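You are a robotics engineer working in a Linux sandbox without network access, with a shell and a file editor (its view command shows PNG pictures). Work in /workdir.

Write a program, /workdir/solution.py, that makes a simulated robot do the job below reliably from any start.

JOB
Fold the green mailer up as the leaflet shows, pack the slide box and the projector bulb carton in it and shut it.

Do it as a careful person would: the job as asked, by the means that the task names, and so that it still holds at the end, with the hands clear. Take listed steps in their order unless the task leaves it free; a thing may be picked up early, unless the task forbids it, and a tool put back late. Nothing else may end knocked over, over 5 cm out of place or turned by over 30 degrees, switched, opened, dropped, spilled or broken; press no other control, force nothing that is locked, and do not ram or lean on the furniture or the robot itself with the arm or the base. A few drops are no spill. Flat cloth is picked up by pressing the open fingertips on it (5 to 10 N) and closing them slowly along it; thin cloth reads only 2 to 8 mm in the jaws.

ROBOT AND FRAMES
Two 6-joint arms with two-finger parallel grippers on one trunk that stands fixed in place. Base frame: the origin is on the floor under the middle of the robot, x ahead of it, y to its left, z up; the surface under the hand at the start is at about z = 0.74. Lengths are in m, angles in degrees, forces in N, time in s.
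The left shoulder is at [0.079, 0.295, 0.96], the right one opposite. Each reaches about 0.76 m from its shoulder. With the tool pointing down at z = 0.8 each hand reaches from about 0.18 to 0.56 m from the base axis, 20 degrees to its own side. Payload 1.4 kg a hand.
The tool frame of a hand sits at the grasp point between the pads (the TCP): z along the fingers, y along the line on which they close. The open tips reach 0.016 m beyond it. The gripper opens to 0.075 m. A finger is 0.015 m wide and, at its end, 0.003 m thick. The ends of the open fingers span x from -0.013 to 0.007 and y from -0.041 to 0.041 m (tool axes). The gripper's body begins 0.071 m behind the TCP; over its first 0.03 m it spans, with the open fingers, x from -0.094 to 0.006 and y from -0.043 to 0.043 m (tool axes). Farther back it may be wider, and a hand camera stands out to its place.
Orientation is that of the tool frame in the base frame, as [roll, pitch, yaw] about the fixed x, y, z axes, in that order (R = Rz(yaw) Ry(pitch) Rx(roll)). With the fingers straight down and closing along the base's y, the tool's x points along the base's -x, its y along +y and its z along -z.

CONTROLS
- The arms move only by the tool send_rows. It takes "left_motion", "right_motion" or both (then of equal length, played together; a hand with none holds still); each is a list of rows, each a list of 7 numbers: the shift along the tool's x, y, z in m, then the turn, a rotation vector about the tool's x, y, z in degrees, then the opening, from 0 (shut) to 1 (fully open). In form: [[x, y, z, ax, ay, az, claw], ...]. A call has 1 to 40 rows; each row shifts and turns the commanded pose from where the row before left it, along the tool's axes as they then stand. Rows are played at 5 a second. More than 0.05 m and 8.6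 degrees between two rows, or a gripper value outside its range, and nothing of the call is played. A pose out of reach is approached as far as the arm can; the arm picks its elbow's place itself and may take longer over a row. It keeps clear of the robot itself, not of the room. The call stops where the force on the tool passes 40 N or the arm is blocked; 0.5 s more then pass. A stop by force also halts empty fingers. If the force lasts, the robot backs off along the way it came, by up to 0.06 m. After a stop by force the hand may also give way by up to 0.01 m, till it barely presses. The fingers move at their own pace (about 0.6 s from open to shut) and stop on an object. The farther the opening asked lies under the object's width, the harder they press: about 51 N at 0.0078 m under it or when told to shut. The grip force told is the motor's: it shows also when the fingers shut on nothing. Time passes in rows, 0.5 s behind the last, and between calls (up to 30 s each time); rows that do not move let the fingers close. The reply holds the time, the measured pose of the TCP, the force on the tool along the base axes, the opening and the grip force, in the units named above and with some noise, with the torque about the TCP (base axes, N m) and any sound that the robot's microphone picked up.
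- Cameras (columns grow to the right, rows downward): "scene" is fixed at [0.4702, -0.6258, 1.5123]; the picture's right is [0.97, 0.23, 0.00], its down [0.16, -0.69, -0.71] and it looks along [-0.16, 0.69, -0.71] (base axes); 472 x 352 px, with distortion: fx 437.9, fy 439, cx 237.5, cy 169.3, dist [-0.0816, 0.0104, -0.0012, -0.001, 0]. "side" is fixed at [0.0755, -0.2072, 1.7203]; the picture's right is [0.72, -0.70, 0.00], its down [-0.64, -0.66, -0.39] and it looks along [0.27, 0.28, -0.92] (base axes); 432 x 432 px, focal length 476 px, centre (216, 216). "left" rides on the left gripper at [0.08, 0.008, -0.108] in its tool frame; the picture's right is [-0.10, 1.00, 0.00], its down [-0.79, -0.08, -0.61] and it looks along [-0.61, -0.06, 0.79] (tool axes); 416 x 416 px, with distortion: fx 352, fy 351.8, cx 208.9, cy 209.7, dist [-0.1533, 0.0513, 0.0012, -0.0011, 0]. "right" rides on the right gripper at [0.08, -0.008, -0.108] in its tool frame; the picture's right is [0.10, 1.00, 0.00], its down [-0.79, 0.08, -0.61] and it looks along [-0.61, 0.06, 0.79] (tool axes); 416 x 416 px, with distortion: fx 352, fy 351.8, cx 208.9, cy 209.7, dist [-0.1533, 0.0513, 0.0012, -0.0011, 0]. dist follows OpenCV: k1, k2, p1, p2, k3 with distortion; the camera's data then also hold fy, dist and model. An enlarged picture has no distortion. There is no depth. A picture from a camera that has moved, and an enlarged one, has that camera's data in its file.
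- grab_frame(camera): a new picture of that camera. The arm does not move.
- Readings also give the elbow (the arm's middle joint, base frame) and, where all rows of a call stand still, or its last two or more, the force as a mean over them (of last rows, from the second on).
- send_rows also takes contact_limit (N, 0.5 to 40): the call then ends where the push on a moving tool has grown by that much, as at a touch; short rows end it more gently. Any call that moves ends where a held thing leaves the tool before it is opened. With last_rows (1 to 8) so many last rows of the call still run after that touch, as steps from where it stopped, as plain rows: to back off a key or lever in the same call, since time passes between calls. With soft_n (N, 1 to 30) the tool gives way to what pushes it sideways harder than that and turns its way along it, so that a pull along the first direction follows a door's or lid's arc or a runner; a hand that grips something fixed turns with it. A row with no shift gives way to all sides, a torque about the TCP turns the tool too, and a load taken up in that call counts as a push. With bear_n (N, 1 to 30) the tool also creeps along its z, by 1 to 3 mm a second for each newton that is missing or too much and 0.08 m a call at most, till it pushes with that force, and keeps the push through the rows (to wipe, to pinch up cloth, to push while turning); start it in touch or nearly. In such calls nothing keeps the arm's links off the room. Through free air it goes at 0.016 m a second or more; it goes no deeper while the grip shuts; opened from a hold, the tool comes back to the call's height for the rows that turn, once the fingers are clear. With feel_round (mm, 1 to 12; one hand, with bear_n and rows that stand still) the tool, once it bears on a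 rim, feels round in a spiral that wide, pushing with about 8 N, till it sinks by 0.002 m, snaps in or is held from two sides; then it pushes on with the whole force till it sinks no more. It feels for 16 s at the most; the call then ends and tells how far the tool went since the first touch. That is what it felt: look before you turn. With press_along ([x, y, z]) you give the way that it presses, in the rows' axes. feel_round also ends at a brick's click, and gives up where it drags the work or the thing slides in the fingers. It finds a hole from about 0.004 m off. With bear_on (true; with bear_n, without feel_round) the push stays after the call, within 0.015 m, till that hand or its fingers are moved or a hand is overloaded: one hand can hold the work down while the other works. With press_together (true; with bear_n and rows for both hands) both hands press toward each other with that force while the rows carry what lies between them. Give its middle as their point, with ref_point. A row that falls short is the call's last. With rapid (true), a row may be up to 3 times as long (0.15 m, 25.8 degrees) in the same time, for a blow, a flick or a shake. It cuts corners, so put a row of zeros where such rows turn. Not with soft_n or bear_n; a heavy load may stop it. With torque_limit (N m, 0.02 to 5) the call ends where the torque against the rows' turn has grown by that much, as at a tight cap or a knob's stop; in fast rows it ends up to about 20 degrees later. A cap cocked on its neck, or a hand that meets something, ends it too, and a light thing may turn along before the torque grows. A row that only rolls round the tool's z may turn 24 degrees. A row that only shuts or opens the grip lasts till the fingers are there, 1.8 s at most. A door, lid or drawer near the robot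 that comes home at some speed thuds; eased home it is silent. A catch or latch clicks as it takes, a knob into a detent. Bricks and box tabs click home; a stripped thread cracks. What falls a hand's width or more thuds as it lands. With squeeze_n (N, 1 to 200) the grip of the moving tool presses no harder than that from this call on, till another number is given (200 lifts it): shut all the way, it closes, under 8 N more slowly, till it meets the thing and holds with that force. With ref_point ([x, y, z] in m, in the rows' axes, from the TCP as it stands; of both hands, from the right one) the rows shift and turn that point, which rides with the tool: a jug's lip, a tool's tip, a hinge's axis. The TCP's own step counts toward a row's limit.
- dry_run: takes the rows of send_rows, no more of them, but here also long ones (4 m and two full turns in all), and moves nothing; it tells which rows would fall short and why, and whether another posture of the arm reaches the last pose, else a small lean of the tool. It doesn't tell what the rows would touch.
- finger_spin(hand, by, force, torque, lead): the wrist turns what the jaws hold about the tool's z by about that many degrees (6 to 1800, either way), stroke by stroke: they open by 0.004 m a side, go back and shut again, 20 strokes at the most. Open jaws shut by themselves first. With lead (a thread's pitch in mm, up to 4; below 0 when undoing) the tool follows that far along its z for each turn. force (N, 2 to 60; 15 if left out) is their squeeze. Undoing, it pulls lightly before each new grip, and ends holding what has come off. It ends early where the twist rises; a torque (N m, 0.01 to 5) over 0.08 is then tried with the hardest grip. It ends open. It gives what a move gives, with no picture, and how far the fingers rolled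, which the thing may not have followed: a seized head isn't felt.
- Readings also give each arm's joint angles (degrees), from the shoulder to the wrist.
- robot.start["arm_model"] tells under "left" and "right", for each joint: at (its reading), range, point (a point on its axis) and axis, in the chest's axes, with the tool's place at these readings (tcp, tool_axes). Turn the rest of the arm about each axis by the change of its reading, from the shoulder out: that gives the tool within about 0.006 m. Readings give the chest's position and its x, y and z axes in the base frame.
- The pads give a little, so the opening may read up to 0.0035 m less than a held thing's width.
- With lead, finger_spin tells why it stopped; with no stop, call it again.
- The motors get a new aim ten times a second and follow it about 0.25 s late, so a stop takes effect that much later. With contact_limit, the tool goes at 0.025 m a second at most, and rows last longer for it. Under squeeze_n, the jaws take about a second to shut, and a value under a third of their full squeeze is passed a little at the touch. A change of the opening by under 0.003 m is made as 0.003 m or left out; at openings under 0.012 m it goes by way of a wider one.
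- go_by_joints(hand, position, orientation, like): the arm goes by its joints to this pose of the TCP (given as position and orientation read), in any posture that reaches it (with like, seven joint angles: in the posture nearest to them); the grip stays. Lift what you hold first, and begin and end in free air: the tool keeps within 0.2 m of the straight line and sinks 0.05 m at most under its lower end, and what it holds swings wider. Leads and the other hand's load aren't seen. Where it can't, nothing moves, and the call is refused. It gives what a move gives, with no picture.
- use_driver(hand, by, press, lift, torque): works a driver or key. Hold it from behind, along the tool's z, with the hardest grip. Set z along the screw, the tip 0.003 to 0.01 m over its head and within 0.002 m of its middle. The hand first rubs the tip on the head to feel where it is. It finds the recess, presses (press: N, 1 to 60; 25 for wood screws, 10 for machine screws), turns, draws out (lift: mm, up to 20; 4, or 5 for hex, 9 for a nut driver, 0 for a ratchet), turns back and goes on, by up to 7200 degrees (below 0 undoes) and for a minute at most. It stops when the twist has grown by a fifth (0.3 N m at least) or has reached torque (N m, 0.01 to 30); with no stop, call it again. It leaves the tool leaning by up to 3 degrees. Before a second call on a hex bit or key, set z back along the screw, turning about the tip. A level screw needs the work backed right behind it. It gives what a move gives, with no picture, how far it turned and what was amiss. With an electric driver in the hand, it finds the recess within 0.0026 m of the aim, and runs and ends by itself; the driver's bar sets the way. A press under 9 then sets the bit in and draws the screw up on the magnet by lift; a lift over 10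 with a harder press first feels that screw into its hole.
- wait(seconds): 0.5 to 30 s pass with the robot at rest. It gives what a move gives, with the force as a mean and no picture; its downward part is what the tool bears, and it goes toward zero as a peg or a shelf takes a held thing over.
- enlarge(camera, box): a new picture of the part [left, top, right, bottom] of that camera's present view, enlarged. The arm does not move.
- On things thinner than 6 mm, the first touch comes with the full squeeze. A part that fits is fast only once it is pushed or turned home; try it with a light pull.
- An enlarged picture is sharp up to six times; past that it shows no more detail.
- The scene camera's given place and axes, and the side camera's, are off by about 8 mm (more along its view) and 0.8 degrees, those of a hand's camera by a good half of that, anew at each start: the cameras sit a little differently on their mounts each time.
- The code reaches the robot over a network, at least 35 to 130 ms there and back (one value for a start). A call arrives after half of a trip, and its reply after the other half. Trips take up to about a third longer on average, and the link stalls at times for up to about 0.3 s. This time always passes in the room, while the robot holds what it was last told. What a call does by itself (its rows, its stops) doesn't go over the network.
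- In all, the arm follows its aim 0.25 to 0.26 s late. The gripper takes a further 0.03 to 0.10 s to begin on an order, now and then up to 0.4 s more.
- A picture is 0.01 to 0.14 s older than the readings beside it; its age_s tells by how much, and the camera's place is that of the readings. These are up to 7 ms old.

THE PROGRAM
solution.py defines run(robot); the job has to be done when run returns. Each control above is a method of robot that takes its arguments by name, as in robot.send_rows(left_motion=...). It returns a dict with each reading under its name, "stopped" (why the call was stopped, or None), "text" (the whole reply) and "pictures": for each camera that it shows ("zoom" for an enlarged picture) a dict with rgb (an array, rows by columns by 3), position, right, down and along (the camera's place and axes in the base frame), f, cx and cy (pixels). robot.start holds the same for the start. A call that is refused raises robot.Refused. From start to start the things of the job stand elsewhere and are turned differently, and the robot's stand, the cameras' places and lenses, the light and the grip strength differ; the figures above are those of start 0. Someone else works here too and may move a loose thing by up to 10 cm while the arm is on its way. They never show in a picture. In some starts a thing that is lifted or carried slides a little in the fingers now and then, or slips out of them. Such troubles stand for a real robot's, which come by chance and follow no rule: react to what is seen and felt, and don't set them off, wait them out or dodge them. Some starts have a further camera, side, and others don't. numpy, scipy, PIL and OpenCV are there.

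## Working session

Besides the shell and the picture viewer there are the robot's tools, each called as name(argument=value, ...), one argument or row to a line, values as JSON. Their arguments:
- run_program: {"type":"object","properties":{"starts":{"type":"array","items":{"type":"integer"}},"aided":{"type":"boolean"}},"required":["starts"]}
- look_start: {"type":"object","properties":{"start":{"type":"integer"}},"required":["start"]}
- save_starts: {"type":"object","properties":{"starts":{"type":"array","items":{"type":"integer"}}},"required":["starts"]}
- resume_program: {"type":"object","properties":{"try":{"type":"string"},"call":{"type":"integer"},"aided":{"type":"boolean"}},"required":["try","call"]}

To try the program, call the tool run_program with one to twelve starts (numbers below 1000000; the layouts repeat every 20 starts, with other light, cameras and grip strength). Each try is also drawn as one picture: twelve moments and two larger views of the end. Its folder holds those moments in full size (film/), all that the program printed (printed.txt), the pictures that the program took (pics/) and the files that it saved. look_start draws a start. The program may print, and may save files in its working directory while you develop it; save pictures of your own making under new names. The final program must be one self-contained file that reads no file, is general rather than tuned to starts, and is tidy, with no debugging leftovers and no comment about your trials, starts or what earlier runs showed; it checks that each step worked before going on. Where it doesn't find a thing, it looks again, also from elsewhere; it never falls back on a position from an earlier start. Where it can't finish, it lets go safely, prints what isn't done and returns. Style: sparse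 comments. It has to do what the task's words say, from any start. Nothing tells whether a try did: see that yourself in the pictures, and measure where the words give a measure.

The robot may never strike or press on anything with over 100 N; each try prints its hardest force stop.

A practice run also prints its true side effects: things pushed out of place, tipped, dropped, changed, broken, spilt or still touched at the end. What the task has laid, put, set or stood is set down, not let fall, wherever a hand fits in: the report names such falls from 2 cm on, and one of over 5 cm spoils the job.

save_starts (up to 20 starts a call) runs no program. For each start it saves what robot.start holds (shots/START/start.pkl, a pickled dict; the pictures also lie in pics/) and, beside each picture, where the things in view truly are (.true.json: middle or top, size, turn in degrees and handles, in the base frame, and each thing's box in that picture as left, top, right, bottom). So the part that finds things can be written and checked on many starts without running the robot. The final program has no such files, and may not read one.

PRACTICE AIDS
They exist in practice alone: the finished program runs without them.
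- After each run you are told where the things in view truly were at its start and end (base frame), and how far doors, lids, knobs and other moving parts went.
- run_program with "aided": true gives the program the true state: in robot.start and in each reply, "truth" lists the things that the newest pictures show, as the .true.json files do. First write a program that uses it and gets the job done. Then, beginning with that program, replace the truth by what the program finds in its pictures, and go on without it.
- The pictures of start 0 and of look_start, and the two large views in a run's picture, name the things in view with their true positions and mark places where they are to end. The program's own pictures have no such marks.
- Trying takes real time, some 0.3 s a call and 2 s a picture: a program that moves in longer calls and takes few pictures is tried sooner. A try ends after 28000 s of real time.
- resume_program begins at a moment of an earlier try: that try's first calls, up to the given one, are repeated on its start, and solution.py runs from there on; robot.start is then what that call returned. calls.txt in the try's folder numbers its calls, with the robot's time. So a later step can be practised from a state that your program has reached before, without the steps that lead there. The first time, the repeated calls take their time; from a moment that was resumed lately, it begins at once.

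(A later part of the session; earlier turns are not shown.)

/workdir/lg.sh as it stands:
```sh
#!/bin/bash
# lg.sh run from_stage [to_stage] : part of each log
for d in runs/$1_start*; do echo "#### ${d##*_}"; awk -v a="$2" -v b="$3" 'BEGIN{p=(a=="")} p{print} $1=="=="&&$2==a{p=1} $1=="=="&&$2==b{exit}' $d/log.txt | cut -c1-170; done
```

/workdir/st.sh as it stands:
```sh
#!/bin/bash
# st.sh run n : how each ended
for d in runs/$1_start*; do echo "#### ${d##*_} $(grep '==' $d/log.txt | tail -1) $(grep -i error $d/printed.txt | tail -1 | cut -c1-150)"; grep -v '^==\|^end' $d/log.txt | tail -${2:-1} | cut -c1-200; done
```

```bash
cd /workdir; ./st.sh 149 2; grep -H 'INJECT\|Drawing\|STOP\|CUT' runs/149_start*/log.txt | cut -c10-170; ./lg.sh 149 square back_wall | grep -v '^lag\|^pry\|^drift' | cut -c1-130
```

```text
#### start140 == close 672 t=1014 
lid l [-69 13 66] e [-2 3 -2] g75.0 
 @670 locate [454 -7] -14   li=90? tu=86? Lwi=121/97
#### start141 == lid_flaps 492 t=772 
 @613 locate [329 8] 13   li=54? tu=46? Lto=86/82 Lin=93/97 Rto=86/83 Rin=93/96
TROUBLE the lid does not stay shut
#### start142 == close 593 t=866 
lid l [-65 5 66] e [-3 8 -2] g75.1 
 @591 locate [350 16] 2   li=90? tu=85? Rin=93/96
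#### start143 == close 627 t=924 
drift
 @625 locate [357 16] 3   li=90? tu=93?
#### start144 == pack 544 t=818 
 @689 locate [370 33] 5   tu=5?
TROUBLE the crease 'tuck' does not stay folded
#### start145 == close 602 t=883 
drift
 @600 locate [349 20] 1   li=89? tu=86?
#### start147 == close 656 t=967 
lid l [-64 9 66] e [-1 4 -2] g75.0 
 @654 locate [380 9] -0   li=90? tu=92?
#### start150 == lid_flaps 525 t=745 
 @659 locate [497 -28] -24   li=52? tu=62? Lto=86/80 Lin=93/99
TROUBLE the lid does not stay shut
#### start152 == close 646 t=956 
lid l [-61 3 66] e [-2 4 -1] g74.6 
 @644 locate [357 14] 1   li=90? tu=86?
#### start154 == close 574 t=896 
lid l [-62 10 66] e [-4 7 -2] g75.0 
 @572 locate [367 18] 2   li=90? tu=86?
#### start158 == lid_flaps 560 t=862 
 @693 locate [319 2] 10   li=54 tu=49 Lto=86/80 Lin=93/99 Rwi=100/94 Rto=86/93 Rin=93/86
TROUBLE the lid does not stay shut
#### start229 == close 636 t=989 
drift
 @634 locate [363 18] 0   li=90? tu=85?
start140/log.txt:INJECT ear
start140/log.txt:STOP in row 2 (left hand): the held thing left the tool; the commanded pose i go<move<pry<pry_front l [-85 70 25] F[1 -1 1] q[39 58 72 77 70 -57
start140/log.txt:INJECT alarm
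start140/log.txt:Drawing back, as injected.
start140/log.txt:STOP in row 3 (left hand): the held thing left the tool; the commanded pose i go<move<lay_lid<lay_lid l [-24 10 103] F[-1 -2 2] q[40 12 130 1 72
start140/log.txt:Drawing back, as the tuck may have missed the box.
start141/log.txt:INJECT ear
start141/log.txt:INJECT miss
start141/log.txt:Drawing back, as the tuck may have missed the box.
start141/log.txt:Drawing back, as the tuck may have missed the box.
start141/log.txt:Drawing back, as the tuck may have missed the box.
start142/log.txt:INJECT ear
start142/log.txt:STOP in row 2 (left hand): the held thing left the tool; the commanded pose i go<move<pry<pry_front l [-81 68 26] F[4 -2 -0] q[39 58 72 76 72 -5
start142/log.txt:INJECT sweep
start142/log.txt:Drawing back, as injected.
start143/log.txt:INJECT pinch
start143/log.txt:Drawing back, as the fingers have missed the card.
start143/log.txt:INJECT sweep
start143/log.txt:Drawing back, as injected.
start143/log.txt:STOP in row 5 (left hand): the held thing left the tool; the commanded pose i go<move<shut<close l [-38 8 77] F[-2 0 2] q[49 14 131 2 86 -50]
start144/log.txt:INJECT sweep
start144/log.txt:Drawing back, as injected.
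start144/log.txt:STOP in row 5 (left hand): the held thing left the tool; the commanded pose i go<move<travel<lay_in l [23 268 28] F[-2 -0 0] q[4 35 106 43 90 4]
start144/log.txt:Drawing back, as a move ended early (stopped in row 5 (left hand): the held thing left the tool; the commanded pose is now the measured one).
start144/log.txt:INJECT pinch
start144/log.txt:Drawing back, as the mailer is not where it should be.
start144/log.txt:Drawing back, as the mailer is not where it should be.
start144/log.txt:Drawing back, as the fingers have missed the card.
start144/log.txt:Drawing back, as the mailer is not where it should be.
start145/log.txt:INJECT sweep
start145/log.txt:Drawing back, as injected.
start145/log.txt:STOP in row 3 (left hand): the held thing left the tool; the commanded pose i go<move<shut<close l [-38 3 78] F[-1 -0 2] q[51 12 140 -14 90 -49]
start147/log.txt:INJECT pinch
start147/log.txt:Drawing back, as the fingers have missed the card.
start147/log.txt:INJECT alarm
start147/log.txt:Drawing back, as injected.
start147/log.txt:STOP in row 1 (left hand): the held thing left the tool; the commanded pose i go<move<withdraw<attempt l [-31 4 83] F[-2 1 -1] q[52 13 148 -34 9
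start150/log.txt:INJECT miss
start150/log.txt:Drawing back, as the tuck may have missed the box.
start150/log.txt:Drawing back, as the tuck may have missed the box.
start150/log.txt:Drawing back, as the tuck may have missed the box.
start152/log.txt:INJECT sweep
start152/log.txt:Drawing back, as injected.
start154/log.txt:INJECT alarm
start154/log.txt:Drawing back, as injected.
start158/log.txt:STOP in row 5 (left hand): the held thing left the tool; the commanded pose i go<move<through<lay_in l [-44 241 32] F[-3 1 0] q[15 23 125 30 87 
start158/log.txt:Drawing back, as a move ended early (stopped in row 5 (left hand): the held thing left the tool; the commanded pose is now the measured one).
start158/log.txt:INJECT miss
start158/log.txt:Drawing back, as the tuck may have missed the box.
start158/log.txt:Drawing back, as the tuck may have missed the box.
start158/log.txt:Drawing back, as the tuck may have missed the box.
start229/log.txt:STOP in row 2 (left hand): the held thing left the tool; the commanded pose i go<move<pry<pry_front l [-89 68 25] F[2 -1 0] q[40 58 70 75 71 -56
start229/log.txt:INJECT sweep
start229/log.txt:Drawing back, as injected.
start229/log.txt:STOP in row 3 (right hand): the arm was blocked; the commanded pose is now th go<clamp<latch<side_wall l [-7 91 21] F[-1 11 1] q[22 25 144 -34 6
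start229/log.txt:STOP in row 5 (right hand): the arm was blocked; the commanded pose is now th go<clamp<latch<side_wall l [-9 93 19] F[-2 13 2] q[22 25 145 -35 6
start229/log.txt:Drawing back, as a move ended early (stopped in row 5 (right hand): the arm was blocked; the commanded pose is now the measured one).
start229/log.txt:STOP in row 10 (left hand): the held thing left the tool; the commanded pose  go<move<lay_lid<lay_lid l [-32 5 84] F[-1 0 6] q[51 11 149 -34 90 
#### start140
 @130 step [283 -0] 0   Lbaea=14
wedged l [96 51 29] e [4 8 0] g59.4 
under l [102 57 53] e [0 4 -12] g60.1 
raised l [59 57 77] e [5 4 -7] g59.8 
 @145 lift_back [286 1] -2   ba=36 Lbaea=18
 @158 slide [309 -1] -0   
INJECT ear
wedged l [96 55 29] e [-3 -1 1] g59.8 
under l [102 81 53] e [-3 1 4] g59.8 
raised l [10 83 65] e [6 3 -0] g60.3 
 @173 lift_back [309 2] -0   ba=49 Lbaea=18
== raise_back 174 t=260
pinched l [67 105 30] e [-0 1 0] g2.1 
 @181 over_back [331 3] -3   ba=61 Lbaea=18/9
over 146 l [28 105 25] e [1 1 2] g2.1 
 @187 over_back [333 4] -3   ba=133? Lbaea=-0/-15 Rbaea=0/-12
over 153 l [27 104 24] e [0 1 3] g2.5 
 @190 over_back [333 4] -3   ba=146? Lbaea=-0/-21 Rbaea=0/-22
 @198 over_back [331 4] -3   ba=86 Lbaea=0 Rbaea=0/-12
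== back_wall 199 t=309
#### start141
 @117 step [308 6] -1   Lbaea=14
INJECT ear
wedged l [96 51 29] e [7 6 -0] g58.5 
under l [102 72 53] e [-3 -2 -11] g58.9 
raised l [10 74 65] e [4 5 -7] g58.9 
 @133 lift_back [304 13] 4   ba=46 Lbaea=17
== raise_back 134 t=206
pinched l [70 105 29] e [-1 -0 -2] g2.0 
 @141 over_back [333 4] -3   ba=60 Lbaea=17/10
over 146 l [28 105 25] e [2 1 -0] g2.2 
 @147 over_back [336 3] -3   ba=132? Lbaea=-0/-14 Rbaea=-0/-12
over 153 l [27 104 24] e [1 1 1] g2.5 
 @150 over_back [336 3] -3   ba=128? Lbaea=-0/-20 Rbaea=-0/-22
over 160 l [25 103 24] e [3 2 4] g3.8 
 @153 over_back [336 3] -3   ba=149? Lbaea=-0/-27 Rbaea=-0/-29 Rou=-0/-4
 @161 over_back [333 5] -3   ba=86 Lbaea=-0/-5 Rbaea=-0/-16 Rou=-0
== back_wall 162 t=260
#### start142
 @130 step [304 3] 0   Lbaea=13
INJECT ear
wedged l [96 51 29] e [5 3 1] g60.0 
under l [102 69 53] e [-3 -2 -10] g60.6 
raised l [10 71 65] e [6 5 -6] g60.3 
 @146 lift_back [297 9] 6   ba=44 Lbaea=18
== raise_back 147 t=205
pinched l [70 105 29] e [3 -0 -0] g2.0 
 @155 over_back [332 -0] -2   ba=60 Lbaea=18/8
over 146 l [28 105 25] e [2 -1 3] g2.3 
 @162 over_back [335 -0] -2 E[4 1 0]  ba=142? Lbaea=-0/-15 Rbaea=0/-13 Rou=0/-3
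 @171 over_back [333 0] -2   ba=84 Lbaea=0 Rbaea=-0/-4 Rou=0
== back_wall 172 t=252
#### start143
 @133 step [305 0] -0   Lbaea=14
wedged l [96 51 29] e [4 7 1] g61.4 
under l [102 57 53] e [0 4 -10] g61.9 
raised l [10 59 65] e [10 6 -3] g59.3 
 @148 lift_back [305 2] 2   ba=50 Lbaea=17
== raise_back 149 t=208
INJECT pinch
pinched l [89 129 61] e [0 -2 1] g0.0 
Drawing back, as the fingers have missed the card.
 @162 locate [305 2] 2   ba=50?
 @163 over_back [305 3] 2   Lbaea=19?
pinched l [67 105 31] e [-2 0 0] g2.0 
 @170 over_back [330 1] -3   ba=60 Lbaea=19/10
over 146 l [28 105 25] e [3 0 2] g2.2 
 @177 over_back [331 2] -3   ba=142? Lbaea=-0/-14 Rbaea=0/-12
 @185 over_back [330 1] -3   ba=84 Lbaea=0 Rbaea=-0
== back_wall 186 t=285
#### start144
 @130 step [305 -0] -0   Lbaea=14
wedged l [96 51 29] e [7 5 0] g60.0 
under l [102 57 53] e [3 3 -11] g60.2 
raised l [10 59 65] e [12 8 -4] g60.2 
 @145 lift_back [303 2] 2   ba=48 Lbaea=16
== raise_back 146 t=216
pinched l [69 105 30] e [1 0 -1] g2.0 
 @154 over_back [334 2] -3   ba=60 Lbaea=16/9
over 146 l [28 105 25] e [2 -0 1] g2.0 
 @161 over_back [336 3] -2   ba=131? Lbaea=-0/-14 Rbaea=-0/-12
over 153 l [27 104 24] e [1 -1 1] g2.5 
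 @165 over_back [336 3] -2   ba=146? Lbaea=-0/-20 Rbaea=-0/-22
 @174 over_back [334 2] -2   ba=85 Lbaea=0 Rbaea=-0/-11
== back_wall 175 t=268
#### start145
 @121 step [305 -2] -0   Lbaea=14
wedged l [96 51 29] e [5 5 0] g59.0 
under l [102 57 53] e [2 2 -8] g59.8 
raised l [10 59 65] e [11 7 -5] g59.8 
 @137 lift_back [303 1] 2   ba=49 Lbaea=18
== raise_back 138 t=197
pinched l [68 105 30] e [-3 1 -1] g2.2 
 @146 over_back [334 0] -3   ba=61 Lbaea=18/8
over 146 l [28 105 25] e [3 1 2] g2.2 
 @153 over_back [337 1] -3   ba=143? Lbaea=-0/-15 Rbaea=-0/-13
 @162 over_back [335 1] -3   ba=84 Lbaea=0 Rbaea=-0/-5
== back_wall 163 t=244
#### start147
 @134 step [270 2] -2   Lbaea=13
wedged l [96 51 29] e [4 8 0] g60.1 
under l [102 57 53] e [0 5 -12] g60.8 
raised l [59 57 77] e [6 3 -5] g59.2 
 @150 lift_back [275 4] -4   ba=38 Lbaea=17
 @164 slide [310 -3] -1   ba=36?
wedged l [96 55 29] e [-3 -0 1] g60.1 
under l [102 61 53] e [-3 -0 3] g60.1 
raised l [10 63 65] e [6 3 1] g60.5 
 @180 lift_back [309 1] 0   ba=53 Lbaea=15
== raise_back 181 t=267
pinched l [66 105 31] e [-3 0 2] g1.9 
 @189 over_back [332 3] -3   ba=61 Lbaea=15/9
over 146 l [28 105 25] e [0 1 1] g2.2 
 @196 over_back [333 5] -3   ba=142? Lbaea=-0/-15 Rbaea=0/-12
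 @205 over_back [332 4] -2   ba=83 Lbaea=0 Rbaea=0
== back_wall 206 t=313
#### start150
 @121 step [305 -1] -0   Lbaea=14
wedged l [96 51 29] e [6 9 -0] g59.2 
under l [102 57 53] e [4 5 -12] g59.5 
raised l [10 59 65] e [11 8 -4] g59.5 
 @137 lift_back [303 3] 2   ba=49 Lbaea=17
== raise_back 138 t=190
pinched l [68 105 30] e [0 -0 -1] g2.1 
 @146 over_back [332 2] -3   ba=61 Lbaea=17/10
over 146 l [28 105 25] e [1 1 -0] g2.1 
 @152 over_back [334 2] -3   ba=142? Lbaea=-0/-15 Rbaea=-0/-12
 @161 over_back [332 2] -3   ba=84 Lbaea=0 Rbaea=-0
== back_wall 162 t=236
#### start152
 @120 step [306 -0] -1   Lbaea=12
wedged l [96 51 29] e [4 8 -1] g58.6 
under l [102 57 53] e [2 5 -12] g59.0 
raised l [10 59 65] e [11 8 -4] g59.0 
 @136 lift_back [304 5] 2   ba=48 Lbaea=16
== raise_back 137 t=207
pinched l [68 105 30] e [-4 2 -5] g1.9 
 @145 over_back [335 0] -3   ba=60 Lbaea=16/9
over 146 l [28 105 25] e [3 2 -1] g2.2 
 @152 over_back [336 1] -2   ba=142? Lbaea=-0/-15 Rbaea=-0/-13
 @161 over_back [332 2] -1   ba=84 Lbaea=0 Rbaea=-0
== back_wall 162 t=255
#### start154
 @119 step [304 -3] 0   Lbaea=15
wedged l [96 51 29] e [6 8 -1] g60.0 
under l [102 57 53] e [4 4 -10] g60.4 
raised l [10 59 65] e [12 8 -3] g60.4 
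 @135 lift_back [302 2] 2   ba=49 Lbaea=17
== raise_back 136 t=200
pinched l [68 105 30] e [-2 -0 -1] g2.1 
 @144 over_back [334 2] -3   ba=60 Lbaea=17/10
over 146 l [28 105 25] e [0 2 -1] g2.1 
 @150 over_back [335 4] -3   ba=142? Lbaea=-0/-15 Rbaea=-0/-12
 @159 over_back [332 4] -2   ba=83 Lbaea=0 Rbaea=-0
== back_wall 160 t=248
#### start158
 @117 step [305 -3] -0   Lbaea=11
wedged l [96 51 29] e [6 6 0] g60.7 
under l [102 57 53] e [3 3 -11] g61.0 
raised l [10 59 65] e [11 8 -6] g61.0 
 @132 lift_back [301 0] 2   ba=49 Lbaea=15
== raise_back 133 t=196
pinched l [69 105 29] e [1 -2 -2] g2.0 
 @141 over_back [332 1] -3   ba=60 Lbaea=15/9
over 146 l [28 105 25] e [1 -1 -1] g2.0 
 @148 over_back [334 1] -2   ba=142? Lbaea=-0/-15 Rbaea=-0/-13
 @157 over_back [331 2] -2   ba=84 Lbaea=0 Rbaea=-0
== back_wall 158 t=245
#### start229
 @128 step [309 -2] -3   Lbaea=13
wedged l [96 51 29] e [7 5 -0] g61.1 
under l [102 57 53] e [4 3 -12] g61.4 
raised l [10 59 65] e [21 19 -14] g59.4 
 @143 lift_back [310 1] -2   ba=28 Lbaea=54
wedged l [96 55 29] e [-5 -6 -2] g58.7 
under l [102 61 53] e [-2 -2 -1] g58.9 
raised l [10 63 65] e [8 3 -0] g59.3 
 @158 lift_back [307 5] 1   ba=50 Lbaea=53
== raise_back 159 t=252
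pinched l [67 104 31] e [-2 1 1] g2.0 
 @167 over_back [328 -2] -8   ba=60 Lbaea=20/14
over 146 l [28 105 25] e [8 8 -2] g2.2 
 @173 over_back [329 1] -7   ba=142? Lbaea=-0/-14 Rbaea=-0/-12
 @182 over_back [328 -1] -7   ba=84 Lbaea=0 Rbaea=-0
== back_wall 183 t=300
```

```bash
cd /workdir && ls && ls v && wc -l src/*.py && cat fin.py && cat b.sh && cat lg.sh
```

```text
b.sh
cal1.py
cal2.py
cal3.py
clr.py
col.py
d1.py
d10.py
d11.py
d12.py
d13.py
d14.py
d15.py
d2.py
d3.py
d4.py
d5.py
d6.py
d7.py
d8.py
d9.py
dev.py
dry1.py
dry2.py
dry3.py
dry4.py
e1.py
e148.py
e149.py
e150.py
e2.py
e3.py
e4.py
e5.py
e6.py
ed.py
exp.py
exp_roll.py
fake.py
fin.py
fr1.py
fr2.py
g1.py
g10.py
g11.py
g12.py
g13.py
g14.py
g15.py
g16.py
g17.py
g18.py
g19.py
g2.py
g20.py
g21.py
g3.py
g4.py
g5.py
g6.py
g7.py
g8.py
g9.py
i1.py
i10.py
i2.py
i3.py
i4.py
i5.py
i6.py
i7.py
i8.py
i9.py
k1.py
k2.py
k3.py
k4.py
lay.py
lay2.py
lg.sh
lib.py
mont.py
opt.py
p1.py
p10.py
p11.py
p12.py
p13.py
p14.py
p2.py
p3.py
p4.py
p5.py
p6.py
p7.py
p8.py
p9.py
pics
plot.py
pre.py
q1.py
q10.py
q11.py
q2.py
q3.py
q4.py
q5.py
q6.py
q7.py
q8.py
q9.py
runs
shots
show.sh
solution.py
src
st.sh
start0
sv.py
t1.py
t_tuck.py
t_wing.py
v
a.png
b.png
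c.txt
cal_011_start15.pkl
cal_011_start18.pkl
cal_15.pkl
cal_18.pkl
dry.pkl
exp_drop.py
final_a.py
final_b.py
i3_0.pkl
i3_1.pkl
i5_0.pkl
i5_1.pkl
i8.pkl
pairs.pkl
scene.png
side.png
src124
src127
src131
src132
src135
src140
src142
src146
src147
src148
    23 src/aid.py
   197 src/arms.py
   110 src/base.py
    20 src/cam0.py
    72 src/ctl0.py
   164 src/devkit.py
   124 src/devkit_old.py
    86 src/eyes.py
   979 src/job.py
   155 src/job_old1.py
   606 src/job_old2.py
   694 src/job_old3.py
   778 src/job_old4.py
    45 src/model.py
    65 src/room.py
   254 src/sight.py
    27 src/tools.py
  4399 total
"""Builds the final solution.py from src/."""
import ast, re, subprocess
HEAD = '''"""Folds the green mailer, packs the slide box and the bulb carton in it and shuts it.

A model of the card blank is fitted to the pictures after each step, and a step is repeated till it is seen to hold.
Poses are 4x4 matrices in metres; bare coordinates are millimetres in the mailer's frame, given for the left hand.
"""
'''
text = HEAD + "".join(open(f"src/{n}.py").read() for n in "base model arms tools room sight eyes job".split())
text = "".join(l for l in text.splitlines(True) if not re.match(r"\s*log(_\w+)?\(", l))
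text = re.sub(r"\n{4,}", "\n\n\n", text).rstrip() + "\n"
tree = ast.parse(text)
open("solution.py", "w").write(text)
names = re.findall(r"[A-Za-z_]\w*", text)
defined = [n.name for n in ast.walk(tree) if isinstance(n, (ast.FunctionDef, ast.ClassDef))]
defined += [t.id for n in ast.walk(tree) for t in ast.walk(n) if isinstance(t, ast.Name) and isinstance(t.ctx, ast.Store)]
print("used once:", sorted({d for d in defined if names.count(d) == 1}))
for f in ast.walk(tree):
    if isinstance(f, ast.FunctionDef):
        loads = {n.id for n in ast.walk(f) if isinstance(n, ast.Name) and isinstance(n.ctx, ast.Load)}
        idle = {n.id for n in ast.walk(f) if isinstance(n, ast.Name) and isinstance(n.ctx, ast.Store)} | {a.arg for a in f.args.args}
        idle -= loads | {"_", "self"}
        if idle:
            print("idle in", f.name, idle)
print(len(text.splitlines()), "lines; longest", max(map(len, text.splitlines())), re.findall(r"\b(?:open|pickle|truth|log\w*)\(", text))
#!/bin/bash
# b.sh [last stage]
cat src/base.py src/model.py src/arms.py src/tools.py src/room.py src/sight.py src/eyes.py src/job.py src/devkit.py exp.py > solution.py
echo "LAST = '$1'" >> solution.py
python3 -m pyflakes solution.py 2>/dev/null | head; python3 -c "import ast;ast.parse(open('solution.py').read())"
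#!/bin/bash
# lg.sh run from_stage [to_stage] : part of each log
for d in runs/$1_start*; do echo "#### ${d##*_}"; awk -v a="$2" -v b="$3" 'BEGIN{p=(a=="")} p{print} $1=="=="&&$2==a{p=1} $1=="=="&&$2==b{exit}' $d/log.txt | cut -c1-170; done
```

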